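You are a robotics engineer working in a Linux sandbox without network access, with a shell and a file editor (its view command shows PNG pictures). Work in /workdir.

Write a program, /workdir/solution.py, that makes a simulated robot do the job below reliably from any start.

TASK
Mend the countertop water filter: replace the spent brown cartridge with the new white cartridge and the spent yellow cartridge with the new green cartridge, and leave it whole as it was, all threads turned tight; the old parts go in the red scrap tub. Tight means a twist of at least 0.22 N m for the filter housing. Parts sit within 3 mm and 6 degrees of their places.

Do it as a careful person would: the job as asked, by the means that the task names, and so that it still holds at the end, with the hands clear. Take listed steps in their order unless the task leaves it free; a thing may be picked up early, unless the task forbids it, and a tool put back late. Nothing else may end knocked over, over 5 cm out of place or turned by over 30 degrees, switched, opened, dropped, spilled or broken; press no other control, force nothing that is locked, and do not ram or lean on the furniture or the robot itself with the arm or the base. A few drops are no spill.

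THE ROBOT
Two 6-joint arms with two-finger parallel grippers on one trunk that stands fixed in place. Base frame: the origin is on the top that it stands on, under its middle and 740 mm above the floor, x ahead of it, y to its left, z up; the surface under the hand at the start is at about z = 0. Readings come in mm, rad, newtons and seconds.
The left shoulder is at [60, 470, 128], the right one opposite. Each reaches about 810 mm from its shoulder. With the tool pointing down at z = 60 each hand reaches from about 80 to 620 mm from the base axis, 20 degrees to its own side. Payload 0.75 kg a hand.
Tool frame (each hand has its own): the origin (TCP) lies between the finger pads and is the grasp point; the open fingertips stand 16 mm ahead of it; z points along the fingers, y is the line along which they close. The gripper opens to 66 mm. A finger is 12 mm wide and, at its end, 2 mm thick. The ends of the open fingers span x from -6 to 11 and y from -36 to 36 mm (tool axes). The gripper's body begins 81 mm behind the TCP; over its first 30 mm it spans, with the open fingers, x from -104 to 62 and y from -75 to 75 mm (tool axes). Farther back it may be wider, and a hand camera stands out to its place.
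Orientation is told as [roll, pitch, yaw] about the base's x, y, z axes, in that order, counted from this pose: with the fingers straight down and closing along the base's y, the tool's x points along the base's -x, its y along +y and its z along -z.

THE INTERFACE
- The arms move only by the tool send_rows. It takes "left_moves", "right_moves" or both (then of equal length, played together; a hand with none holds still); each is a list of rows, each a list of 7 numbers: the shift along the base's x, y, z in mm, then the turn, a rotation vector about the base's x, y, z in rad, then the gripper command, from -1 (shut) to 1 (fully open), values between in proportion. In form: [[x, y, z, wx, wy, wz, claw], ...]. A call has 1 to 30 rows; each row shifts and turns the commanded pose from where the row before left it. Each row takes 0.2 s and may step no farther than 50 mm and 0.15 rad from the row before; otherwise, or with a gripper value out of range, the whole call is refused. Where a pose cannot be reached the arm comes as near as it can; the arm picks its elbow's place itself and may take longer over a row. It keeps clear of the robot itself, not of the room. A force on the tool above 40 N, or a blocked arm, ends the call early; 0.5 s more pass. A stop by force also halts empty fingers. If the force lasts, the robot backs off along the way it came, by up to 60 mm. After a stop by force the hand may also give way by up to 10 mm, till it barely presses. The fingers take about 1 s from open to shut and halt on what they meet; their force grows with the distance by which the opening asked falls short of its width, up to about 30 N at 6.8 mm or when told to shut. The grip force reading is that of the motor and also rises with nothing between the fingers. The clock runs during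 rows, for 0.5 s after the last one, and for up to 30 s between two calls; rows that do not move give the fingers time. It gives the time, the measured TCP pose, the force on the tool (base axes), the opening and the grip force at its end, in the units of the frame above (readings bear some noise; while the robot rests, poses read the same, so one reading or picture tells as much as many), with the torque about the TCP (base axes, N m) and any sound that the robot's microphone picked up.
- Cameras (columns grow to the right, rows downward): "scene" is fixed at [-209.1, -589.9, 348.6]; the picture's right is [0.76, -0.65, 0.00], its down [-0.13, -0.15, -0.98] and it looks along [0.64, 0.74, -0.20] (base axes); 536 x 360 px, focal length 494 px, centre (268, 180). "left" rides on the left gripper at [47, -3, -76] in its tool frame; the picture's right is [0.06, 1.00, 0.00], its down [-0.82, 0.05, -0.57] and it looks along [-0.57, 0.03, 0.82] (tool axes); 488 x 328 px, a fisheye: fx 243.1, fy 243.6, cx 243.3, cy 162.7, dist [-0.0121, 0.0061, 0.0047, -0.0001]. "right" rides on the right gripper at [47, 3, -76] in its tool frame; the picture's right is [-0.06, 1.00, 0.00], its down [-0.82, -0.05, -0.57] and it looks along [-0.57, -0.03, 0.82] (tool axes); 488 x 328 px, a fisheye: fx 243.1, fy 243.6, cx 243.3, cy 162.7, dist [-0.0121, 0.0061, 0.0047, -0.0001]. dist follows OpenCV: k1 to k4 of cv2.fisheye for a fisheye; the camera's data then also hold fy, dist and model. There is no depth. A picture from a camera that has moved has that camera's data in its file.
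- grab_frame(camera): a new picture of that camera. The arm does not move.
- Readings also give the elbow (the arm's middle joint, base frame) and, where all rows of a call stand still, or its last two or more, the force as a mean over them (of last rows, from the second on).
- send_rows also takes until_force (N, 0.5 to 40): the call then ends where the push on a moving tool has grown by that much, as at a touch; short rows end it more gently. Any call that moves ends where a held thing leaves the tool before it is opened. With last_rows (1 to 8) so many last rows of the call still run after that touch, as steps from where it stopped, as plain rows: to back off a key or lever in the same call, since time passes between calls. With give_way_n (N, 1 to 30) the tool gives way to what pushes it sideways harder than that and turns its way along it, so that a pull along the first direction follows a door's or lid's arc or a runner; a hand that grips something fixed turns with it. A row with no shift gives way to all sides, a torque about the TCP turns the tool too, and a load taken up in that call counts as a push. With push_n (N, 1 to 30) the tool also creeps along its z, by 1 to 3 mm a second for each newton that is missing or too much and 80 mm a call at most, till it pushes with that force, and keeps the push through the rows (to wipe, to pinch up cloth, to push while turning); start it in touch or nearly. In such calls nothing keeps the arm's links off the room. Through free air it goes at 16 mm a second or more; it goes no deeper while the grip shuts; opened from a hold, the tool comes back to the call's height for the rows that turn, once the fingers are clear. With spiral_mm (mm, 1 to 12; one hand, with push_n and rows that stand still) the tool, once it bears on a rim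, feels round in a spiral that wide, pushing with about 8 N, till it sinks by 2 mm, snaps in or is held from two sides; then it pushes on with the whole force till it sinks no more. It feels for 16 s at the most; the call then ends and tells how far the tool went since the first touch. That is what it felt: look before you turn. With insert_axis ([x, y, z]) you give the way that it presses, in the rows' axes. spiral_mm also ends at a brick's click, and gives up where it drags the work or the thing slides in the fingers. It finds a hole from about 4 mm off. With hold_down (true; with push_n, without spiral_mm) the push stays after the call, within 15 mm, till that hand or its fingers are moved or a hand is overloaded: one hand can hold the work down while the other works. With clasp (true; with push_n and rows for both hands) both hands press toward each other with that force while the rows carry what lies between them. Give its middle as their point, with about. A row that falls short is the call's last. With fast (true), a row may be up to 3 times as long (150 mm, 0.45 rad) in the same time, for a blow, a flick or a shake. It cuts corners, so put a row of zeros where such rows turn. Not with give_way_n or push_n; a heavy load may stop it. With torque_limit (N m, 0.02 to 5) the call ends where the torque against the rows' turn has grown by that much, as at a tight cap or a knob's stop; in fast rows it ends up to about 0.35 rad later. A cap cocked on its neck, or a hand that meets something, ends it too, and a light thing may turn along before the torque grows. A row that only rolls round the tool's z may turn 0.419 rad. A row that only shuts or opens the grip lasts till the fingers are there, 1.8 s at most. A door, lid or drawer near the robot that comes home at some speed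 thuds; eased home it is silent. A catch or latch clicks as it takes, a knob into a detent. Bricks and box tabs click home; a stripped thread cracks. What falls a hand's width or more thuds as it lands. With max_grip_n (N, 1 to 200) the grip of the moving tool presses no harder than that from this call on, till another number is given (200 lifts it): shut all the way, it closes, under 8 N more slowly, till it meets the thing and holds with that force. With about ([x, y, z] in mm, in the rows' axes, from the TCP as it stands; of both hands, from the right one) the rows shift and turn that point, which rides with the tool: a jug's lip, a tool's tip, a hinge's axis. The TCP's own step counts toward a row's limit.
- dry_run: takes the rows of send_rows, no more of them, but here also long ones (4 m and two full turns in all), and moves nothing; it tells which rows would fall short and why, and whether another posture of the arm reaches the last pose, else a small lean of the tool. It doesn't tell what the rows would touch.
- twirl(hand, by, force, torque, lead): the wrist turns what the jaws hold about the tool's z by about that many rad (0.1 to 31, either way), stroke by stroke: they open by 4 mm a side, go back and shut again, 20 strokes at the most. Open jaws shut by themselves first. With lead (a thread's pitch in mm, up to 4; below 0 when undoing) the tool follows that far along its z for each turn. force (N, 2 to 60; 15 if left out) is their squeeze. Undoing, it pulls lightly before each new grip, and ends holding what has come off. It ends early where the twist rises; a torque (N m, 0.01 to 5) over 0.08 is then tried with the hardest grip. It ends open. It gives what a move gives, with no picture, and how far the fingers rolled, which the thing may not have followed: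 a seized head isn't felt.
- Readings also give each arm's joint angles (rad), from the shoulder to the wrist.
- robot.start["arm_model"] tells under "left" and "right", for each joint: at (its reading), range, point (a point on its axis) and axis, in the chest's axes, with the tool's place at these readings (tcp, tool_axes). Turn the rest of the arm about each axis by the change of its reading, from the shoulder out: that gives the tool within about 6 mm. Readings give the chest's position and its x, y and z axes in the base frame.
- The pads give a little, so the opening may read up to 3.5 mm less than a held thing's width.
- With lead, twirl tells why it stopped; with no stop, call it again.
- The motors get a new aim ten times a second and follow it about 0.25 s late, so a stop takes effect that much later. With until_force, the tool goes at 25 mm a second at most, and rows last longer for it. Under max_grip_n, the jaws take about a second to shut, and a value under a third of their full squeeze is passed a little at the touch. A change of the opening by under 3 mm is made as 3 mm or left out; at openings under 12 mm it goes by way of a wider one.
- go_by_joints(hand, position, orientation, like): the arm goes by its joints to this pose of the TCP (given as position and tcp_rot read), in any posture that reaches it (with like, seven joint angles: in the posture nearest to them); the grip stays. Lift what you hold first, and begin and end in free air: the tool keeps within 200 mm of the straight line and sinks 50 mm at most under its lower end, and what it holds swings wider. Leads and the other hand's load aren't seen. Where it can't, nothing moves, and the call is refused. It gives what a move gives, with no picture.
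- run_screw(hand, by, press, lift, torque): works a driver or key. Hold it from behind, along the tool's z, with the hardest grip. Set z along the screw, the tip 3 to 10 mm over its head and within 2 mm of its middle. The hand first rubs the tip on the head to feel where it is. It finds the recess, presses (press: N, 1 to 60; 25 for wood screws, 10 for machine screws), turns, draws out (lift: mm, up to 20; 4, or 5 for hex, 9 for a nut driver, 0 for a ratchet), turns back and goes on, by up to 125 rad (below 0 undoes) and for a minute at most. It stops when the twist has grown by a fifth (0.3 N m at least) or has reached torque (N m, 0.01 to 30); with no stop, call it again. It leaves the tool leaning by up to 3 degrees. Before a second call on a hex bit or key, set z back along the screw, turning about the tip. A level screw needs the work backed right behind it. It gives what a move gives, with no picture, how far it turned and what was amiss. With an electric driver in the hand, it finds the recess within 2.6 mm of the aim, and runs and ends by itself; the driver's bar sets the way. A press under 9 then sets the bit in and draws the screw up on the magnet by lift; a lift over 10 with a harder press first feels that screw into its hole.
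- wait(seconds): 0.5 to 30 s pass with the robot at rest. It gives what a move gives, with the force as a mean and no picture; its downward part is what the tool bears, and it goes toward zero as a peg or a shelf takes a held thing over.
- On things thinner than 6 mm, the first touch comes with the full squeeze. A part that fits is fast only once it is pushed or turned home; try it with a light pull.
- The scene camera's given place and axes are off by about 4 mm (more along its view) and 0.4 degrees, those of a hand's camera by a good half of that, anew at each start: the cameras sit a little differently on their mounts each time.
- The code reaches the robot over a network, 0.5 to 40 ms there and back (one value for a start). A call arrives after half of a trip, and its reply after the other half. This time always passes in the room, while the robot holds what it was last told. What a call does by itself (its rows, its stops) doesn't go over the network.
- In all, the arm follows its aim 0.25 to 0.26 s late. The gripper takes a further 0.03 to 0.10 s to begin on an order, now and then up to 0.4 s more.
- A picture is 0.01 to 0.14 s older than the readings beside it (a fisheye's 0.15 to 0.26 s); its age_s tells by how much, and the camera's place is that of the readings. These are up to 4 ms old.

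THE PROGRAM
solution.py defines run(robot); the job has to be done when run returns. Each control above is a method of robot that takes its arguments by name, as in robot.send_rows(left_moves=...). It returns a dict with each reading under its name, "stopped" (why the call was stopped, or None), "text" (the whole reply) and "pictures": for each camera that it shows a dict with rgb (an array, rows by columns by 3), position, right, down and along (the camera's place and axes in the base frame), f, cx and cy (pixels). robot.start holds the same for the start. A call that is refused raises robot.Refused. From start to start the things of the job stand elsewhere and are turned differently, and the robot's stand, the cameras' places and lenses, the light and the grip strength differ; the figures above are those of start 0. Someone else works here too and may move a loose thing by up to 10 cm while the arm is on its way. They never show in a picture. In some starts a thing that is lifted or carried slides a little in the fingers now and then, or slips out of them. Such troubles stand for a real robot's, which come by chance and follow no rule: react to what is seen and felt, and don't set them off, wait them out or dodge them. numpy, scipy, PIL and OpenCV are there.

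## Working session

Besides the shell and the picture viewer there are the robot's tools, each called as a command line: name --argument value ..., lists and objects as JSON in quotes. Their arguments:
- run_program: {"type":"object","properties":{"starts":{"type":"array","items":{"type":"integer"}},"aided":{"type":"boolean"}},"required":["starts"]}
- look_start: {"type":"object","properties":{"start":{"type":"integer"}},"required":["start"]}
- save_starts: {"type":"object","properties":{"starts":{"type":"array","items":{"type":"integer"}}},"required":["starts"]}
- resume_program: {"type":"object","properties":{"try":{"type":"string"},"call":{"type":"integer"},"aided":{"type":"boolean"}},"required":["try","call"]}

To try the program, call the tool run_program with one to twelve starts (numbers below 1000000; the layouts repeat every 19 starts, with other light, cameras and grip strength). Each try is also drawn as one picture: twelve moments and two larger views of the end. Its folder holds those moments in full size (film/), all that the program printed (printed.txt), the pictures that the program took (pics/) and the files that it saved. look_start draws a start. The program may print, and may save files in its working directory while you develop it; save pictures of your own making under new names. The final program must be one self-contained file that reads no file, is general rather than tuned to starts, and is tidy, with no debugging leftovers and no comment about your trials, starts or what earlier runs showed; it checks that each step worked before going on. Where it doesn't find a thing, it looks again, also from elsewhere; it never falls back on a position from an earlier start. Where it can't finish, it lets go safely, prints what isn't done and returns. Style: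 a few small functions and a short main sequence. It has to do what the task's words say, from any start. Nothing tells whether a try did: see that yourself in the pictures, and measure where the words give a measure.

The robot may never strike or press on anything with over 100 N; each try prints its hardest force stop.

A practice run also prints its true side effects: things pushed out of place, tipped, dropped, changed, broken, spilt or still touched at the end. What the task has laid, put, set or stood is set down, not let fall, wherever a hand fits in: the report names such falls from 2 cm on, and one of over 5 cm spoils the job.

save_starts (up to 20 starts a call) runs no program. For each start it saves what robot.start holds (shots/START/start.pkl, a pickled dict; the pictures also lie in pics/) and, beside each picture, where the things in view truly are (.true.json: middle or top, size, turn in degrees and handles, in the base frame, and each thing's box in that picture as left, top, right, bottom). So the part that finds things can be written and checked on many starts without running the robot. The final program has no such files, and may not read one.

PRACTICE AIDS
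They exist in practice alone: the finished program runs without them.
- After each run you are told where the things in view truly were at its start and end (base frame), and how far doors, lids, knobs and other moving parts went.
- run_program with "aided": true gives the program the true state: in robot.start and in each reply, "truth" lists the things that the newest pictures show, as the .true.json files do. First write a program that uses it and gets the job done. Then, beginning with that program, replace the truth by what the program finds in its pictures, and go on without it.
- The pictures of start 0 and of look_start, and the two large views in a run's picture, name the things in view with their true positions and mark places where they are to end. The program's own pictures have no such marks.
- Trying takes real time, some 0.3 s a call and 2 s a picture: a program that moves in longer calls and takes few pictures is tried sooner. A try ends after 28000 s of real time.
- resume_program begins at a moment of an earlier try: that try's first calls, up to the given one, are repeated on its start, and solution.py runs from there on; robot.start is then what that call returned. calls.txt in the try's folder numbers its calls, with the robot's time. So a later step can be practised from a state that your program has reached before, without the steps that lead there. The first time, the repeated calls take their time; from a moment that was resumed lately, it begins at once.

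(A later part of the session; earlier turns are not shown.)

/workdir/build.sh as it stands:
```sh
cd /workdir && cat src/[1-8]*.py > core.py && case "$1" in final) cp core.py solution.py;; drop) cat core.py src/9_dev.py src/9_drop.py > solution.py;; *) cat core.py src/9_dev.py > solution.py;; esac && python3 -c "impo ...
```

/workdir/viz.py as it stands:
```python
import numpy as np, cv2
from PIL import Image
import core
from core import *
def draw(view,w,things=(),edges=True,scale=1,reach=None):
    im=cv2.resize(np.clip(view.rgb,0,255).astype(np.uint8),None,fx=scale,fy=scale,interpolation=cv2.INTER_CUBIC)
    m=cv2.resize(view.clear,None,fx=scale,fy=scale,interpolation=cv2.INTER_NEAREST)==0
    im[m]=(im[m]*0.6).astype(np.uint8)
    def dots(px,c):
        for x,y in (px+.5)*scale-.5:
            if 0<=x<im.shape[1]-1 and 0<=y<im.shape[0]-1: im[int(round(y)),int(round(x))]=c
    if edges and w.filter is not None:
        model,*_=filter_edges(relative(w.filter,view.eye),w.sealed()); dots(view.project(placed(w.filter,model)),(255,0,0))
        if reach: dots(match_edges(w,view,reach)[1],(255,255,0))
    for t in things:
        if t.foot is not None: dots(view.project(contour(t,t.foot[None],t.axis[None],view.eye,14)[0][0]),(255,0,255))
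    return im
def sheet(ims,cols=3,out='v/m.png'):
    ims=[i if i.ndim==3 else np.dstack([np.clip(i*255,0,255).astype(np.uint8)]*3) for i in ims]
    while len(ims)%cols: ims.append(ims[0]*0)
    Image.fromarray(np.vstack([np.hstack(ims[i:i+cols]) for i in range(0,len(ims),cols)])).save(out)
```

```bash
cd /workdir && cat src/7_skills.py src/9_drop.py
```

```text
# ---------------------------------------------------------------- handling

UPRIGHT = (0,)   # angles between the fingers and the axis of what they grip
FOR_LAYING = (0.65, -0.65, 0.95, -0.95, 1.3, -1.3)
ASLANT = (0.25, -0.25, 0.5, -0.5, 0.95, -0.95)
ANYHOW = (*ASLANT, 1.57, -1.57)


def opening_for(thing):
    return min(OPEN, 2 * thing.radius + (12 if thing.lying else 20))


def hold_at(angle, height, ahead=0.0):
    """Foot and axis, in the tool's frame, of a thing that is gripped at a height and at an angle to its axis."""
    axis = np.array([np.sin(angle), 0, -np.cos(angle)])
    return UP * ahead - axis * height, axis


def off_the_table(R, p, opening):
    """A tool pose, drawn back so far that the fingertips don't touch the table."""
    lowest = p[2] + (lattice([-6, 11], [-opening / 2, opening / 2], [16]) @ R[2]).min()
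    return R, p + R[:, 2] * max(0, 2.5 - lowest) / R[2, 2]


def best_grasp(world, arm, thing, angles, *ignored):
    """The best tool pose to take a thing at one of some angles to its axis, or None."""
    poses, costs = [], []
    for angle, lean in lattice(angles, (0, 0.2, -0.2, 0.4, -0.4) if thing.lying else (0,)):
        if angle < 0 and thing.lying and thing.colour in NEW:   # the camera couldn't tell its top from its foot
            continue
        for height in (thing.length - GRIP_DEPTH, thing.length / 2)[:1 + (abs(angle) > 1.5)]:
            poses += [off_the_table(R, p, opening_for(thing))
                      for R, p in tool_poses(thing.foot, thing.axis, hold_at(angle, height, 6 * thing.lying), lean)]
        costs += [25 * (abs(angle) + abs(lean))] * (len(poses) - len(costs))
    inside = [one for one in world.things() if thing.socket and one.socket == thing.socket]
    index, room = choose(world, arm, poses, lambda R: -60 * R[:, 2], thing, *inside, *ignored,
                         opening=opening_for(thing), costs=np.array(costs))
    return poses[index] if room > 3 - 1.5 * world.daring else None


def reach_for(world, arm, thing, R, p, opening):
    """Come to just short of a pose by a thing and look again. Gives that pose, moved with the thing."""
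    rest(world, world.other(arm))
    foot, axis = thing.foot, thing.axis
    if arm.opening != opening:
        arm.grip(opening)
    travel(world, arm, R, p - 60 * R[:, 2])
    track_filter(world, arm) if thing.socket else track(world, arm, thing)
    if axis @ thing.axis < 0.9:
        raise Trouble(f"the {thing.name} lies another way round")
    turn = rot(np.cross(axis, thing.axis))
    R, p = turn @ R, thing.foot + turn @ (p - foot)
    arm.line(R, p - 38 * R[:, 2])
    arm.settle(R, p - 38 * R[:, 2], 1.5)
    return R, p


def approach(world, arm, thing, angles):
    """Bring the open fingers round a thing."""
    grasp = best_grasp(world, arm, thing, angles)
    if grasp is None:
        raise Trouble(f"the {arm.side} hand can't get at the {thing.name}")
    R, p = reach_for(world, arm, thing, *grasp, opening_for(thing))
    arm.line(R, p)
    if (p - arm.pose()[1]) @ R[:, 2] > 10:
        thing.lost = not thing.socket
        raise Trouble(f"the {arm.side} fingers don't get round the {thing.name}")
    arm.settle(R, p)


def way_out(world, thing):
    """The shortest shift sideways that brings a lying thing to where a hand can take it, or None."""
    for way in np.outer(np.outer(np.arange(15, 120, 10), [1, -1]), unit(np.cross(UP, thing.axis))):
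        moved = [thing.posed(thing.foot + unit(way) * far, thing.axis) for far in (8, norm(way) - 4, norm(way) + 4)]
        if all(world.has_room(one, -3, thing) for one in moved) and all(
                any(best_grasp(world, arm, one, ANYHOW, thing) for arm in world.arms) for one in moved[1:]):
            return way
    return None


def drag(world, thing):
    """Draw a lying thing away from what it lies against, with two fingertips astride its top. False if it can't."""
    way, opening, poses = way_out(world, thing), 1.7 * thing.radius, []
    if way is None:
        return False
    options = lattice([0.5, 0.3, 0.7], [0, 0.15, 0.3, 0.45], [1, -1])
    for part, lean, sign in options:
        R = rot(np.cross(UP, unit(way)) * lean) @ frame(-UP, way * sign)
        poses.append((R, thing.at(part) - (0.53 * thing.radius + 11) * R[:, 2]))
    costs = 10 * options[:, 1] + 20 * abs(options[:, 0] - 0.5)
    arm, (index, room) = max(((arm, choose(world, arm, poses, lambda R: way, thing, opening=opening, costs=costs))
                              for arm in world.arms), key=lambda found: found[1][1])
    if room < -8:
        return False
    R, p = reach_for(world, arm, thing, *poses[index], opening)
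    thing.lost = True
    arm.line(R, p, 4.0, learn=False)
    arm.line(R, p + way, 4.0, learn=False)
    arm.relax()
    arm.line(R, arm.pose()[1] - 60 * R[:, 2], 8.0)
    locate(world)
    return True


def close_on(arm, thing):
    arm.grip(0.0)
    if not arm.holds(thing, 8 if thing.colour else 6):
        if abs(arm.gap - 2 * thing.radius) > 12 or not thing.socket:
            thing.lost, thing.socket = True, None
        raise Trouble(f"the {arm.side} hand has missed the {thing.name}")


def lift(arm, thing, height):
    """Raise a gripped thing straight up till its foot is at a height."""
    R, p = arm.pose()
    axis = unit(thing.axis @ R * [1, 0, 1])
    middle = (thing.at(1) - thing.axis * GRIP_DEPTH - p) @ R * [1, 0, 1]
    arm.held, thing.in_hand = thing, (middle - axis * (thing.length - GRIP_DEPTH), axis)
    thing.socket, thing.rise = None, 0.0
    arm.line(R, p + UP * (height - arm.tip_place[2]), 10.0)
    look(arm)


def let_go(arm, opening=OPEN):
    """Open the fingers where they are and draw the hand back."""
    thing, (R, p) = arm.held, arm.pose()
    if thing:
        thing.foot, thing.axis = arm.tip_place, R @ thing.in_hand[1]
        arm.held = thing.in_hand = None
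    arm.relax()
    arm.grip(opening)
    arm.line(R, p - 62 * R[:, 2])


def pick(world, arm, thing, angles):
    approach(world, arm, thing, angles)
    close_on(arm, thing)
    lift(arm, thing, thing.foot[2] + 40)


def best_release(world, arm, goals, *ignored, costs=None):
    """The index of the best of some goals (foot, axis) for the held thing, the tool's pose for it, and its room."""
    options = [(index, pose) for index, goal in enumerate(goals) for pose in tool_poses(*goal, arm.held.in_hand)]
    costs = np.linspace(0, 4, len(goals)) if costs is None else costs
    best, room = choose(world, arm, [pose for _, pose in options], lambda R: UP * 50, *ignored,
                        opening=2 * arm.held.radius + 12, costs=np.array([costs[index] for index, _ in options]))
    if room < -4:
        raise Trouble(f"there is no room to set the {arm.held.name} down")
    return *options[best], room


def aim(arm, R, foot, axis):
    """The tool pose nearest to R that puts the held thing at a pose."""
    R = rot(np.cross(R @ arm.held.in_hand[1], axis)) @ R
    return R, foot - R @ arm.tip


def resting_poses(world, arm, taker=None, angles=()):
    """Poses on the table, the best first, at which an arm can leave its load and a taker can grip it at some angles."""
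    thing = arm.held
    for spot in free_spots(world, thing, arm.tip_place * [1, 1, 0], arm, taker or arm):
        poses = [(spot, UP)] if thing.in_hand[1][2] < -0.5 else [
            (spot + UP * thing.radius - axis * thing.length / 2, axis) for axis in level(np.arange(8) * np.pi / 4)]
        for pose in poses:
            there = thing.posed(*pose)
            with contextlib.suppress(Trouble):
                if (not taker or best_grasp(world, taker, there, angles)) and world.has_room(there, 8):
                    if best_release(world, arm, [pose])[2] > 3:
                        yield pose


def park(world, arm, *wishes):
    """Set the held thing on the table, upright if the grip allows, to suit one of some next grasps (arm, angles)."""
    thing = arm.held
    choices = (list(itertools.islice(resting_poses(world, arm, *wish), 6)) for wish in (*wishes, ()))
    goals = next(filter(None, choices), [])
    index, (R, p), _ = best_release(world, arm, goals)
    foot, axis = goals[index]
    travel(world, arm, R, p + UP * 40)
    look(arm)
    R, p = aim(arm, R, foot, axis)
    arm.line(R, p + UP * 5, 10.0)
    if arm.lower(foot[2], 30 if axis[2] else 1) > 14:
        for other in world.things():
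            other.lost |= other is not thing and not other.socket and norm(other.foot - foot) < 160
        raise Trouble(f"the {thing.name} doesn't come to rest on the table")
    let_go(arm, min(OPEN, 2 * thing.radius + 20))
    track(world, arm, thing)


def take_somehow(world, thing, ways):
    """Pick a thing up in the first possible of some ways (arm, angles), or else drag it into the open."""
    try:
        while world.daring <= 10:
            for arm, angles in ways:
                if best_grasp(world, arm, thing, angles):
                    return pick(world, arm, thing, angles)
            if thing.lying and drag(world, thing):
                return None
            world.daring += 1
        raise Trouble(f"no hand can get at the {thing.name}")
    finally:
        world.daring = 0


def fetch(world, arm, thing, angles=UPRIGHT):
    """Get a thing into a hand at one of some angles; it is first stood up, or passed on, if need be."""
    ways = [(arm, angles)] + [(one, some) for some in (UPRIGHT, ASLANT, ANYHOW) for one in (arm, world.other(arm))]
    for _ in range(6):
        if arm.held is thing and abs(np.subtract(angles, thing.grip_angle)).min() < 0.22:
            return
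        for one in world.arms:
            if one.held:
                park(world, one, *ways[:2], *ways[3:5])
        take_somehow(world, thing, ways)
    raise Trouble(f"the {arm.side} hand can't get at the {thing.name}")


def bring_home(world, arm, key, heights):
    """Hold a thing over its socket at each of some heights, aiming it anew by a picture."""
    def over(height):
        place = world.seat(key, arm.held) + R[:, 0] * (0 if arm.held.colour else GLASS_SHIFT)
        return aim(arm, R, place * [1, 1, 0] + UP * height, UP)

    inside = [one for one in world.things() if one.socket == key]
    _, (R, _), _ = best_release(world, arm, [(world.seat(key, arm.held) + UP * 20, UP)], *inside)
    travel(world, arm, *over(heights[0]))
    for height in heights[1:]:
        track_filter(world, arm)
        arm.settle(*over(arm.tip_place[2]), 1.5)
        arm.line(*over(height), 10.0)
    track_filter(world, arm)
    arm.settle(*over(arm.tip_place[2]), 0.5)
    arm.line(*over(NECK_TOP - 4), 5.0, learn=False)


# ---------------------------------------------------------------- threads

def regrip(arm, housing, way):
    """Open, turn the hand back to the start of a stroke (1 tightens, -1 undoes) and grip again."""
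    if arm.opening < OPEN:
        arm.grip(OPEN)
    above = arm.pose()[1][2] - (SEAL_TOP + housing.length - GRIP_DEPTH)
    arm.roll(-way * arm.spin * STROKE / 2, np.clip(above, 0, THREAD_RISE) - above)
    close_on(arm, housing)


def stroke_left(arm):
    """How far the last joint can still turn the tightening way."""
    return STROKE / 2 - arm.spin * arm.command[5]


def twist(arm, housing, angle, **options):
    """Turn the gripped housing along its thread (above 0 tightens). Gives the angle turned."""
    first = arm.angles[5]
    arm.roll(arm.command[5] + arm.spin * angle, -angle * THREAD_RISE / THREAD_TURN, **options)
    if not arm.holds(housing, 6):
        raise Trouble(f"the {arm.side} fingers have slipped off the {housing.name}")
    return arm.spin * (arm.angles[5] - first)


def on_thread(arm):
    """Whether a housing that is pressed down has caught its thread: then it resists being turned back."""
    arm.roll(arm.command[5] - arm.spin * 0.25, step=0.05, torque_limit=0.2)
    return "torque" in (arm.stopped or "")


def screw_down(arm, housing, free=0.0):
    """Turn a housing in, briskly as far as it is known to be free. Gives the angle till a stop, None without one."""
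    turned = 0.0
    while turned < THREAD_TURN + 2:
        if not turned or stroke_left(arm) < 0.1:
            regrip(arm, housing, 1)
        angle, step = (free - turned, 0.38) if free - turned > 0.3 else (2.3, 0.08)
        turned += twist(arm, housing, min(angle, stroke_left(arm)), step=step, torque_limit=0.25)
        if arm.stopped or arm.torque > SNUG:
            return turned
    return None


def take_off(arm, housing, depth):
    """Undo a housing that is screwed in by an angle, and lift it off its cartridge."""
    housing.rise = THREAD_RISE / 2
    while depth is not None and depth > 0:
        regrip(arm, housing, -1)
        stroke = STROKE if abs(depth - STROKE) > 1 else STROKE / 2   # don't let go at the thread's end
        twist(arm, housing, -stroke, **({} if depth >= THREAD_TURN else {"torque_limit": 0.4}))
        if arm.stopped or abs(arm.torque) > SNUG:
            raise Trouble(f"the {housing.name} doesn't turn freely")
        depth -= stroke
    lift(arm, housing, BASE_TOP + CARTRIDGE[1] + 10)


def put_on(world, arm, housing, key):
    """Lower a housing over its cartridge and start it on its thread. Gives the angle that it is in by."""
    fetch(world, arm, housing)
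    bring_home(world, arm, key, [BASE_TOP + CARTRIDGE[1] + 12, NECK_TOP + 9])
    if not any(arm.lower(SEAL_TOP + THREAD_RISE) < 10 and on_thread(arm) for _ in range(2)):
        raise Trouble(f"the {housing.name} doesn't find its thread")
    arm.held = housing.in_hand = None
    housing.socket, housing.rise = key, THREAD_RISE / 2
    world.set_filter(world.filter)
    turned = twist(arm, housing, np.clip(stroke_left(arm), 0, 1), torque_limit=0.25)
    if norm(arm.pose()[0][:2, 2]) > 0.06:   # it has pivoted in the fingers
        let_go(arm)
        approach(world, arm, housing, UPRIGHT)
    return turned


def tighten(arm, housing):
    """Turn a housing against its seal in small steps, with a new grip if the fingers slip."""
    for _ in range(3):
        for _ in range(10):
            twist(arm, housing, 0.04)
            if arm.torque > TIGHT:
                return
        regrip(arm, housing, 1)
    raise Trouble(f"the {housing.name} doesn't get tight")


# ---------------------------------------------------------------- the job

def open_housing(world, arm, key):
    """Unscrew a housing and stand it on the table."""
    housing = world.housings[key]
    if housing.socket:
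        approach(world, arm, housing, UPRIGHT)
        seated = not housing.rise or screw_down(arm, housing) is not None
        take_off(arm, housing, THREAD_TURN if seated else None)
    if arm.held:
        park(world, arm, (arm, UPRIGHT))


def lies_in_tub(world, thing):
    return thing.in_hand is None and world.in_tub(np.array([thing.at(0.1), thing.at(0.9)])[:, :2]).all()


def place_in_tub(world, arm):
    """The tool's last pose for laying the held cartridge in one half of the tub, and how good it is."""
    thing, goals, costs, tilt = arm.held, [], [], 0.33   # it comes down foot first and pivots till it lies
    gripped = -thing.in_hand[0] @ thing.in_hand[1]
    inside = [one for one in world.things() if lies_in_tub(world, one)]
    for quarter, half, skew in lattice(range(4), [-1, 1], [0, 0.25]):
        along, side = level(world.tub[2] - half * skew + np.array([quarter, quarter + 1]) * np.pi / 2)
        middle = placed(world.tub, UP * (TUB_FLOOR + thing.radius)) + side * half * (28 if quarter % 2 else 18)
        grip, axis = middle + along * (gripped - thing.length / 2) + UP * 9, along * np.cos(tilt) + UP * np.sin(tilt)
        goals.append((grip - axis * gripped, axis))
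        apart = min([15] + [one.distance(middle + np.outer([-40, 0, 40], along)).min() for one in inside])
        costs.append(30 * skew + 10 * (quarter % 2) + 1.5 * (15 - apart))
    index, pose, room = best_release(world, arm, goals, "tub", *inside, costs=costs)
    return pose, min(room, 12) - costs[index]


def laying_angles(world, arm, thing):
    """The angles at which a cartridge can be held so that the hand has room to lay it in the tub."""
    merits, held = [], arm.held
    for angle in FOR_LAYING:
        arm.held = Thing(thing.name, CARTRIDGE)
        arm.held.in_hand = hold_at(angle, thing.length - GRIP_DEPTH)
        try:
            merits.append(place_in_tub(world, arm)[1])
        except Trouble:
            merits.append(-np.inf)
        arm.held = held
    return tuple(angle for angle, merit in zip(FOR_LAYING, merits) if merit >= max(merits) - 2)


def discard(world, thing):
    """Lay a spent cartridge in the tub."""
    if lies_in_tub(world, thing):
        return
    arm = world.nearest(world.tub)
    fetch(world, arm, thing, laying_angles(world, arm, thing))
    (R, p), _ = place_in_tub(world, arm)
    travel(world, arm, R, p + UP * 80)
    check_tub(world, arm)
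    arm.line(R, p, 8.0, learn=False)
    let_go(arm, 2 * thing.radius + 9)
    thing.axis = unit(thing.axis * [1, 1, 0])
    track(world, arm, thing)
    if not lies_in_tub(world, thing):
        raise Trouble(f"the {thing.name} isn't in the tub")


def insert(world, arm, thing, key):
    """Seat a new cartridge in an open socket."""
    if thing.socket == key:
        return
    fetch(world, arm, thing)
    bring_home(world, arm, key, [NECK_TOP + 26, NECK_TOP + 9])
    if arm.lower(BASE_TOP) > 6:
        raise Trouble(f"the {thing.name} doesn't go into its socket")
    let_go(arm, opening_for(thing))
    thing.socket = key
    if rate_in_socket(world, [track_filter(world, arm)], thing, key) < SEEN["white"]:
        thing.lost, thing.socket = True, None
        raise Trouble(f"the {thing.name} isn't seen in its socket")


def close_housing(world, arm, key):
    """Put a housing over its cartridge and screw it tight."""
    housing = world.housings[key]
    if housing.socket:
        approach(world, arm, housing, UPRIGHT)
        depth = free = 0.0
    else:
        depth = put_on(world, arm, housing, key)
        free = THREAD_TURN - 1 - depth
    turned = screw_down(arm, housing, free)
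    if turned is None or turned < free - 2:
        take_off(arm, housing, turned and depth + turned)
        raise Trouble(f"the {housing.name} doesn't run on its thread")
    tighten(arm, housing)
    housing.rise = 0.0
    let_go(arm)
    track_filter(world, arm)


def note_lost(world, thing):
    """A thing has left the hand. A housing that was over its socket is felt for there first."""
    thing.lost = True
    for key, housing in world.housings.items():
        if thing is housing and norm((thing.foot - world.seat(key, thing))[:2]) < 10:
            thing.lost, thing.socket, thing.rise = False, key, THREAD_RISE / 2
            world.set_filter(world.filter)


def recover(world):
    """After a mishap, bring each hand into free air and note what it has lost."""
    for arm in world.arms:
        thing = arm.held
        if thing and arm.holds(thing):
            R, p = arm.pose()
            clear = 40 if world.floor(arm.tip_place[None, :2])[0] < BASE_TOP else BASE_TOP + CARTRIDGE[1] + 10
            arm.line(R, p + UP * max(0, clear - arm.tip_place[2]), 10.0)
        elif thing or arm.pose()[1][2] < 175:
            let_go(arm, opening_for(thing) if thing else max(arm.opening, min(OPEN, arm.gap + 20)))
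            if thing:
                note_lost(world, thing)


def attempt(world, step, *arguments):
    """Do a step, starting it anew after each mishap. True if it got done."""
    for count in range(12):
        try:
            if count:
                recover(world)
            if step not in (survey, clear_hands):
                locate(world)
            step(world, *arguments)
            return True
        except world.mishaps as mishap:
            print("Mishap:", mishap)
    return False


def clear_hands(world):
    """Set down what is still held and take both arms away."""
    recover(world)
    for arm in world.arms:
        if arm.held:
            park(world, arm)
    for arm in world.arms:
        rest(world, arm)


def run(robot):
    world = World(robot)
    steps = [("find the things", survey)]
    for arm, spent, new in zip(world.arms, SPENT, NEW):
        steps += [(f"take the housing off the {spent} cartridge", open_housing, arm, spent),
                  (f"lay the {spent} cartridge in the tub", discard, world.cartridges[spent]),
                  (f"seat the {new} cartridge", insert, arm, world.cartridges[new], spent),
                  (f"screw the housing tight over the {new} cartridge", close_housing, arm, spent)]
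    while steps and attempt(world, *steps[0][1:]):
        steps.pop(0)
    if world.tub is not None and not attempt(world, clear_hands):
        steps.append(("take the hands clear",))
    print("Not done: " + "; ".join(step[0] for step in steps) if steps else "The filter is mended.")

# ---- dev only: let things fall on purpose to exercise the recovery
_plain = Proxy.__getattr__
def _dropping(s, name):
    call = _plain(s, name)
    if name != 'send_rows': return call
    if 'plan' not in CUR:
        rng = np.random.default_rng(int(abs(s.start['left_position'][0]) * 10) + int(abs(s.start['right_position'][1]) * 1000))
        names = ['brown cartridge', 'white cartridge', 'yellow cartridge', 'green cartridge', 'housing of the brown cartridge', 'housing of the yellow cartridge']
        CUR['plan'] = {names[i]: [int(rng.integers(4, 50)), int(rng.integers(0, 2)) if i > 3 else 0] for i in (4 + rng.integers(2), rng.integers(6))}
        say('PRINT plan', CUR['plan']); CUR['rows'] = 0; CUR['was'] = None
    def send(**k):
        side = 'left' if 'left_moves' in k else 'right'; arm = CUR['world'].arms[side == 'right']; rows = k[side + '_moves']
        held = arm.held and arm.held.name
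        if held != CUR['was']:
            if CUR['was'] in CUR['plan']: CUR['plan'][CUR['was']][1] -= 1
            CUR['was'], CUR['rows'] = held, 0
        if held in CUR['plan'] and CUR['plan'][held][1] <= 0 and rows[0][6] < -0.99:
            cut = CUR['plan'][held][0] - CUR['rows']; CUR['rows'] += len(rows)
            if cut < len(rows) - 1:
                del CUR['plan'][held]; g = min(1, 2 * (arm.gap + 12) / OPEN - 1); cut = max(cut, 0)
                call(**{side + '_moves': rows[:cut] + [r[:6] + [g] for r in rows[cut:cut + 3]]})
                r = dict(call(**{side + '_moves': [[0] * 6 + [-1]] * 2})); r['stopped'] = 'DEV DROP'
                say('PRINT dropped', held, 'from', r[side + '_position']); return r
        return call(**k)
    return send
Proxy.__getattr__ = _dropping
NDROPS = 2
```

```bash
cd /workdir && cat src/9_dev.py | head -100; cat tc.sh; grep -n "PRINT" runs/031_start55/trace.txt | cut -c1-170 | head -50
```

```text
# ================================================================ DEV TAIL
import pickle, traceback, time as _time, copy as _copy
np.set_printoptions(precision=1, suppress=True, linewidth=220)
LOG = []; CUR = {}; OUT = []
def say(*a):
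    OUT.append(f"[{len(LOG)} t={CUR.get('t',0):.0f}] " + ' '.join(str(x) for x in a))
_print = print
def print(*a):
    say('PRINT', *a); _print(*a)
def _strip(r):
    r = dict(r)
    if r.get('pictures'): r['pictures'] = {k: {a: b for a, b in v.items() if a != 'rgb'} for k, v in r['pictures'].items()}
    return r
class Proxy:
    def __init__(s, robot): s.robot = robot; s.start = robot.start; s.Refused = robot.Refused
    def __getattr__(s, name):
        def call(**k):
            r = getattr(s.robot, name)(**k); LOG.append((name, k, _strip(r))); CUR['t'] = r.get('time_s', CUR.get('t', 0))
            if r.get('truth'): CUR['truth'] = r['truth']
            extra = ' | '.join(l for l in r['text'].split('\n') if not l.startswith(('time_s', 'left_', 'right_', 'chest', 'left joints', 'right joints', 'head pan', 'stops so far')))
            if name != 'grab_frame' and (r['stopped'] or extra.strip()): say('   !', name, r['stopped'], extra[:300])
            return r
        return call
def _truth(thing):
    nm = {'brown': 'spent brown cartridge', 'yellow': 'spent yellow cartridge'}.get(thing.colour, f'{thing.colour} cartridge') if thing.colour else 'filter housing'
    c = [t for t in CUR.get('truth', []) if t['name'] == nm and 'centre' in t]
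    if not c or thing.foot is None: return ''
    t = min(c, key=lambda t: norm(np.array(t['centre']) - thing.at(.5)))
    return f"est {thing.at(.5)} tilt {np.degrees(np.arccos(np.clip(thing.axis[2],-1,1))):.1f} err {thing.at(.5) - t['centre']} truetilt {t['tilt']}"
def _snap(kind, **k):
    w = CUR['world']
    SNAP.append(dict(kind=kind, call=len(LOG), filter=_copy.copy(w.filter), tub=_copy.copy(w.tub), back=w.back, cal=[a.calibration.copy() for a in w.arms],
        held=[a.held and a.held.name for a in w.arms], things={t.name: (_copy.copy(t.foot), _copy.copy(t.axis), t.socket, t.in_hand, t.lost, t.rise) for t in (*w.housings.values(), *w.cartridges.values())}, truth=CUR.get('truth'), **k))
SNAP = []
def _trace(name, after=None, before=None):
    f = globals()[name]
    def g(*a, **k):
        if before: before(*a)
        r = f(*a, **k)
        if after: after(r, *a)
        return r
    globals()[name] = g
def _ft():
    w = CUR['world']; c = [t for t in CUR.get('truth', []) if t['name'] == 'black cartridge']
    return f"filter {w.filter[:2]} {np.degrees(w.filter[2]):.1f} fit {CUR['fit'][0]}/{CUR['fit'][1]:.2f}" + (f" err {w.filter[:2] - c[0]['centre'][:2]}" if c else '')
def _nm(a): return ' '.join(getattr(x, 'side', None) or getattr(x, 'name', None) or x for x in a if isinstance(x, (Arm, Thing, str)))
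for _n in ('survey', 'open_housing', 'discard', 'insert', 'close_housing', 'pick', 'park', 'recover', 'let_go', 'take_off', 'put_on', 'search', 'drag'):
    if _n in globals(): _trace(_n, before=lambda *a, _n=_n: (say('>>', _n, _nm(a)), _snap(_n)))
_trace('adjust', lambda r, w, views, matches, *a: CUR.update(fit=((abs(r) < 1.8).sum(), (abs(r) < 1.8).sum() / max(1, sum(m[3] for m in matches)))))
_trace('align_filter', lambda r, w, views, *a: say('    align', len(views), r, _ft()))
_trace('find_loose', lambda r, w, views, t, rad: say('    find_loose', t.name, len(views), rad, r, t.socket, _truth(t)), lambda w, views, t, rad: _snap('relocate', thing=t.name, views=[v.call for v in views], radius=rad))
_trace('find_thing', lambda r, w, views, t, m, rad, ly: (rad == 20 and _snap('track', thing=t.name, views=[v.call for v in views], middle=m, lying=ly), say('    see', t.name, f'{r[0]:.2f}', 'lying' if ly else 'standing', rad, r[1])))
_trace('track', lambda r, w, a, t: say('    track', t.name, _truth(t)))
_trace('find_slab', lambda r, v, c, *a: say('    slab', c, f'{r[1]:.2f}'))
_trace('rate_in_socket', lambda r, w, v, t, k: say('    in_socket', t.name, k, f'{r:.2f}'))
_trace('path_margin', lambda r, *a: CUR.update(margin=max(r, CUR.get('margin', -99))))
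_trace('travel', lambda r, *a: CUR['margin'] < 0 and say('    margin', f"{CUR['margin']:.0f}"), lambda *a: CUR.update(margin=-99))
_trace('screw_down', lambda r, *a: say('    screw_down', r and f'{r:.2f}'))
_trace('twist', lambda r, arm, h, angle: 0 < angle < 0.1 and say('    tighten', f'{r:.3f}', arm.reply[arm.side + '_ft_torque'][2], arm.gap))
_trace('on_thread', lambda r, arm: say('    on_thread', r, arm.tip_place, arm.torque, _truth(arm.held)))
_trace('upside_down', lambda r, v, t: say('    upside_down', t.name, r))
_trace('measure_hold', lambda r, v, t: say('    hold', t.name, f'{r:.2f}', t.in_hand[0], f'{np.degrees(np.arctan2(t.in_hand[1][0], -t.in_hand[1][2])):.1f}', 'gap', v.arm.gap, _truth(t)), lambda v, t: _snap('hold', thing=t.name, views=[v.call]))
_trace('find_tub', lambda r, w, views: say('    tub', len(views), r, w.tub, [(t['centre'], t['yaw']) for t in CUR.get('truth', []) if 'tub' in t['name'] and 'centre' in t]))
_trace('choose', lambda r, w, arm, poses, *a: say('    choose', arm.side, len(poses), r[0], f'room {r[1]:.0f}'))
_look = Arm.look
def _look2(s):
    v = _look(s); v.call = len(LOG); _snap('look', side=s.side); return v
Arm.look = _look2
_W = World.__init__
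def _W2(s, robot): CUR['world'] = s; _W(s, robot)
World.__init__ = _W2
def _armtrace(name):
    f = getattr(Arm, name)
    def g(s, *a, **k):
        n = len(LOG); r = f(s, *a, **k); R, p = s.pose(); rp = s.reply
        miss = f'miss {p + R @ s.tip - a[1] - a[0] @ s.tip} {np.degrees(norm(unrot(R @ a[0].T)[:2])):.1f}' if name in ('settle', 'line') else ''
        say('      ', name, s.side[0], len(LOG) - n, 'p', p, 'tip z %.1f' % (p + R @ s.tip)[2], miss, 'F', rp[s.side + '_force'], 'T', rp[s.side + '_ft_torque'], 'j6 %.2f gap %.1f' % (s.angles[5], s.gap), r if r is not None else '')
        return r
    setattr(Arm, name, g)
for _n in ('settle', 'line', 'lower', 'roll', 'grip', 'swing'): _armtrace(_n)
_run = run
def run(robot):
    t0 = _time.process_time()
    try: _run(Proxy(robot))
    except Exception:
        say(traceback.format_exc()); _print(traceback.format_exc()[-900:])
    _print('calls', len(LOG), 'time', CUR.get('t'), 'cpu %.0f' % (_time.process_time() - t0))
    pickle.dump((robot.start, LOG, SNAP), open('log.pkl', 'wb')); open('trace.txt', 'w').write('\n'.join(OUT) + '\n')
# usage: tc.sh RUN fromcall tocall [all]
d=$(ls -d runs/$1* | head -1)
if [ -n "$4" ]; then pat='>> rest'; else pat=' roll \| grip \| swing \| line \|>> rest\| settle '; fi
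grep -v "$pat" $d/trace.txt | awk -F'[][ ]+' -v a=$2 -v b=$3 '$2>=a && $2<=b' | cut -c1-${W:-180} | awk '/choose/{c++; l=$0; next} {if(c)print "   choose x" c; c=0; print}'
2:[1 t=1] PRINT plan {'housing of the brown cartridge': [35, 0], 'housing of the yellow cartridge': [8, 1]}
92:[105 t=174] PRINT dropped housing of the brown cartridge from [63.2, 170.4, 163.1]
93:[105 t=174] PRINT Mishap: the left arm was stopped: DEV DROP
132:[169 t=251] PRINT Mishap: the housing of the brown cartridge isn't in sight
273:[297 t=485] PRINT Mishap: the housing of the brown cartridge isn't where it was
322:[329 t=542] PRINT Mishap: the housing of the brown cartridge isn't where it was
386:[360 t=588] PRINT Mishap: the housing of the brown cartridge isn't where it was
480:[389 t=637] PRINT Mishap: the housing of the brown cartridge isn't where it was
534:[417 t=676] PRINT Mishap: the housing of the brown cartridge isn't where it was
606:[444 t=715] PRINT Mishap: the housing of the brown cartridge lies another way round
610:[446 t=717] PRINT Mishap: the left arm can't reach a place
614:[448 t=719] PRINT Mishap: the left arm can't reach a place
618:[450 t=721] PRINT Mishap: the left arm can't reach a place
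622:[452 t=723] PRINT Mishap: the left arm can't reach a place
626:[454 t=724] PRINT Mishap: the left arm can't reach a place
630:[456 t=726] PRINT Mishap: the left arm can't reach a place
634:[458 t=728] PRINT Mishap: the left arm can't reach a place
638:[460 t=730] PRINT Mishap: the left arm can't reach a place
642:[462 t=732] PRINT Mishap: the left arm can't reach a place
646:[464 t=734] PRINT Mishap: the left arm can't reach a place
650:[466 t=736] PRINT Mishap: the left arm can't reach a place
654:[468 t=737] PRINT Mishap: the left arm can't reach a place
658:[470 t=739] PRINT Mishap: the left arm can't reach a place
662:[472 t=741] PRINT Mishap: the left arm can't reach a place
666:[474 t=743] PRINT Mishap: the left arm can't reach a place
670:[476 t=745] PRINT Mishap: the left arm can't reach a place
674:[478 t=746] PRINT Mishap: the left arm can't reach a place
678:[480 t=748] PRINT Mishap: the left arm can't reach a place
679:[480 t=748] PRINT Not done: screw the housing tight over the white cartridge; take the housing off the yellow cartridge; lay the yellow cartridge in the tub; seat the
```

```bash
cd /workdir && sed -n 88,135p runs/031_start55/trace.txt | cut -c1-200 | grep -v " roll " ; echo ...; sed -n 585,614p runs/031_start55/trace.txt | cut -c1-220; ls runs/031_start55
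```

```text
[102 t=164]     choose left 24 1 room 40
[102 t=164]     choose left 144 0 room 51
[103 t=168]        line l 1 p [187.3  64.1 263.3] tip z 165.0 miss [ 1.3 -2.   7. ] 0.7 F [4.5, -13.8, 5.9] T [0.1, 0.1, 0.02] j6 2.85 gap 52.4 
[105 t=174]    ! send_rows None heard: thud
[105 t=174] PRINT dropped housing of the brown cartridge from [63.2, 170.4, 163.1]
[105 t=174] PRINT Mishap: the left arm was stopped: DEV DROP
[105 t=174] >> recover 
[105 t=174] >> let_go left
[106 t=174]    ! send_rows None heard: thud
[107 t=176]        grip l 1 p [ 63.7 169.  167.4] tip z 167.4  F [0.6, -5.6, 1.0] T [0.14, -0.03, 0.11] j6 1.73 gap 65.9 
[108 t=178]        line l 1 p [ 63.  173.3 229.5] tip z 229.5 miss [-1.1  3.7  0.7] 0.1 F [-0.6, 0.2, -4.7] T [-0.14, 0.0, -0.01] j6 1.72 gap 65.9 
[108 t=178] >> search housing of the brown cartridge
[110 t=180]        swing l 1 p [ 63.7 208.9 246.8] tip z 246.8  F [-0.9, -7.8, 4.3] T [-0.1, 0.0, 0.09] j6 1.49 gap 65.9 
[128 t=193]     align 6 True filter [201.5 -63.6] 0.2 fit 465/0.93 err [1.5 6.4]
[128 t=193]     see housing of the brown cartridge 0.33 standing 170 [171.1  -6.   38. ]
[128 t=193]     in_socket housing of the brown cartridge brown 0.43
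[128 t=193]     see housing of the brown cartridge 0.37 lying 170 [150.4 313.8  31. ]
[128 t=193]     find_loose housing of the brown cartridge 6 170 False None est [ 63.2 166.9 124.4] tilt 1.2 err [-136.8  236.9   26.4] truetilt 0
[130 t=210]        swing l 2 p [199.1 190.8 302.5] tip z 302.5  F [-3.6, 5.7, -5.9] T [0.12, 0.11, -0.1] j6 1.03 gap 65.9 
[150 t=234]        swing l 2 p [259.  423.2 290.2] tip z 290.2  F [5.5, -2.2, 6.0] T [-0.05, 0.17, -0.14] j6 0.16 gap 65.9 
[151 t=238]        swing r 1 p [ 199.5 -188.2  304.1] tip z 304.1  F [-3.1, -7.9, -7.1] T [0.01, 0.05, 0.11] j6 1.07 gap 65.9 
[169 t=251]     align 12 True filter [200.  -67.7] 0.2 fit 1566/0.94 err [-0.   2.3]
[169 t=251]     see housing of the brown cartridge 0.23 standing 450 [  -8.  -357.1    0. ]
[169 t=251]     in_socket housing of the brown cartridge brown 0.32
[169 t=251]     see housing of the brown cartridge 0.45 lying 450 [144.6 307.   31. ]
[169 t=251]     find_loose housing of the brown cartridge 12 450 False None est [160.4 253.2  31. ] tilt 90.0 err [-39.6 323.2 -67. ] truetilt 0
[169 t=251] PRINT Mishap: the housing of the brown cartridge isn't in sight
[169 t=251] >> recover 
[169 t=251] >> search housing of the brown cartridge
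[171 t=280]        swing r 2 p [ 260.3 -423.2  290. ] tip z 290.0  F [5.3, 2.8, 5.9] T [-0.03, 0.12, 0.12] j6 0.18 gap 65.9 
...
[440 t=701]     choose right 36 3 room -20
[440 t=701] >> drag housing of the brown cartridge
[440 t=701]     choose left 0 None room -inf
[440 t=701]     choose left 0 None room -inf
[440 t=701]     choose right 0 None room -inf
[440 t=701]     choose left 16 11 room -10
[440 t=701]     choose right 16 3 room -20
[440 t=701]     choose left 36 11 room -10
[440 t=701]     choose right 36 3 room -20
[440 t=701] >> drag housing of the brown cartridge
[440 t=701]     choose left 0 None room -inf
[440 t=701]     choose left 0 None room -inf
[440 t=701]     choose right 0 None room -inf
[440 t=701]     choose left 16 15 room -0
[440 t=701] >> pick left housing of the brown cartridge
[440 t=701]     choose left 16 15 room -0
[441 t=712]        swing l 1 p [301.6 208.2 155.4] tip z 155.4  F [-9.5, 11.6, -2.0] T [-0.15, -0.08, -0.07] j6 -0.73 gap 65.9 
[442 t=714]        line l 1 p [298.  204.5  82.1] tip z 82.1 miss [-1.5 -2.9  1.7] 0.1 F [0.1, -1.4, 6.1] T [-0.04, -0.4, -0.16] j6 -0.72 gap 65.9 
[444 t=715]     see housing of the brown cartridge 0.57 lying 20 [268.8 217.7  31. ]
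[444 t=715]     see housing of the brown cartridge 0.46 lying 120 [345.6 232.4  27. ]
[444 t=715]     track housing of the brown cartridge est [257.8 272.7  31. ] tilt 90.0 err [ 57.8 342.7 -67. ] truetilt 0
[444 t=715] PRINT Mishap: the housing of the brown cartridge lies another way round
[444 t=715] >> recover 
[444 t=715] >> let_go left
[446 t=717]        grip l 1 p [297.7 204.8  80.9] tip z 80.9  F [-7.6, 8.1, 2.1] T [-0.3, -0.39, 0.03] j6 -0.72 gap 65.9 
[446 t=717] PRINT Mishap: the left arm can't reach a place
[446 t=717] >> recover 
[446 t=717] >> let_go left
[448 t=719]        grip l 1 p [297.8 204.6  81.1] tip z 81.1  F [-1.8, 1.5, 3.8] T [-0.17, -0.28, -0.05] j6 -0.72 gap 65.9 
[448 t=719] PRINT Mishap: the left arm can't reach a place
calls.txt
film
film.png
log.pkl
pics
printed.txt
solution.py
trace.txt
```

```bash
cd /workdir && cat bx.sh; ls e*.py src/ exp* 2>/dev/null | tr '\n' ' '; echo; cat off.py; grep -n "PRINT" runs/031_start54/trace.txt | cut -c1-150 | head -8;  grep -n "PRINT" runs/031_start58/trace.txt | cut -c1-150
```

```text
cd /workdir && sh build.sh >/dev/null && cat exp/base.py exp/$1.py >> solution.py && python3 -c "import solution" && echo built $1
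ed.py exp.py exp.py  exp: base.py e1.py e2.py e3.py e4.py e5.py  src/: 1_head.py 2_arm.py 3_vision.py 4_world.py 5_moves.py 6_looks.py 7_skills.py 9_dev.py 9_drop.py 
import pickle,glob,sys,time,numpy as np,cv2
from viz import *
np.set_printoptions(precision=1,suppress=True,linewidth=200)
class Fake: Refused=KeyError
class Run:
    def __init__(s,name):
        s.dir=sorted(glob.glob(f'runs/{name}*'))[0] if not name.startswith('runs') else name
        s.start,s.LOG,s.SNAP=pickle.load(open(s.dir+'/log.pkl','rb')); s.looks=[x for x in s.SNAP if x['kind']=='look']
        files=sorted((f for f in glob.glob(s.dir+'/pics/*.png') if not f.split('/')[-1].startswith('000')),key=lambda f:int(f.split('/')[-1].split('_')[0]))
        s.files=dict(zip([i+1 for i,x in enumerate(s.LOG) if x[0]=='grab_frame'],files))
    def world(s,snap=None):
        rb=Fake(); rb.start=s.start; w=World(rb)
        if snap:
            w.filter,w.tub,w.back=snap['filter'],snap['tub'],snap['back']
            for t in (*w.housings.values(),*w.cartridges.values()): t.foot,t.axis,t.socket,t.in_hand,t.lost,t.rise=snap['things'][t.name]
            for a,c,h in zip(w.arms,snap['cal'],snap['held']): a.calibration=c.copy(); a.held=h and s.thing(w,h)
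        return w
    def thing(s,w,name): return [t for t in (*w.housings.values(),*w.cartridges.values()) if t.name==name][0]
    def view(s,w,call):
        name,k,r=s.LOG[call-1]; side=k['camera']; a=w.arms[side=='right']
        a.note([x[2] for x in s.LOG[:call] if side+'_position' in x[2]][-1])
        p=dict(r['pictures'][side]); p['rgb']=np.array(Image.open(s.files[call]).convert('RGB'))
        v=View(a,p); v.call=call; v.truth=r.get('truth'); return v
    def at(s,call):
        sn=[x for x in s.looks if x['call']==call][0]; w=s.world(sn); return w,s.view(w,call)
    def survey(s):
        w=s.world(); return w,[s.view(w,x['call']) for x in s.looks[:20]]
def truth(views):
    T={}
    for v in views: T.update({t['name']:t for t in v.truth or [] if 'centre' in t})
    return T
2:[1 t=1] PRINT plan {'housing of the brown cartridge': [43, 0], 'white cartridge': [4, 0]}
92:[104 t=172] PRINT dropped housing of the brown cartridge from [101.2, 210.9, 216.9]
93:[104 t=172] PRINT Mishap: the left arm was stopped: DEV DROP
156:[165 t=267] PRINT dropped white cartridge from [-13.5, 199.2, 121.5]
157:[165 t=267] PRINT Mishap: the left arm was stopped: DEV DROP
290:[227 t=347] PRINT Mishap: the housing of the brown cartridge lies another way round
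349:[262 t=406] PRINT Mishap: the housing of the brown cartridge isn't where it was
450:[335 t=498] PRINT Mishap: the housing of the brown cartridge isn't where it was
2:[1 t=1] PRINT plan {'housing of the yellow cartridge': [45, 1], 'green cartridge': [17, 0]}
344:[322 t=557] PRINT dropped green cartridge from [135.6, 78.1, 257.5]
345:[322 t=557] PRINT Mishap: the right arm was stopped: DEV DROP
2121:[390 t=670] PRINT Mishap: the right arm has no clear way
2145:[391 t=674] PRINT Mishap: the right arm has no clear way
2169:[392 t=678] PRINT Mishap: the right arm has no clear way
2193:[393 t=681] PRINT Mishap: the right arm has no clear way
2217:[394 t=685] PRINT Mishap: the right arm has no clear way
2314:[468 t=797] PRINT dropped housing of the yellow cartridge from [246.2, -98.7, 159.9]
2315:[468 t=797] PRINT Mishap: the right arm was stopped: DEV DROP
2370:[515 t=886] PRINT The filter is mended.
```

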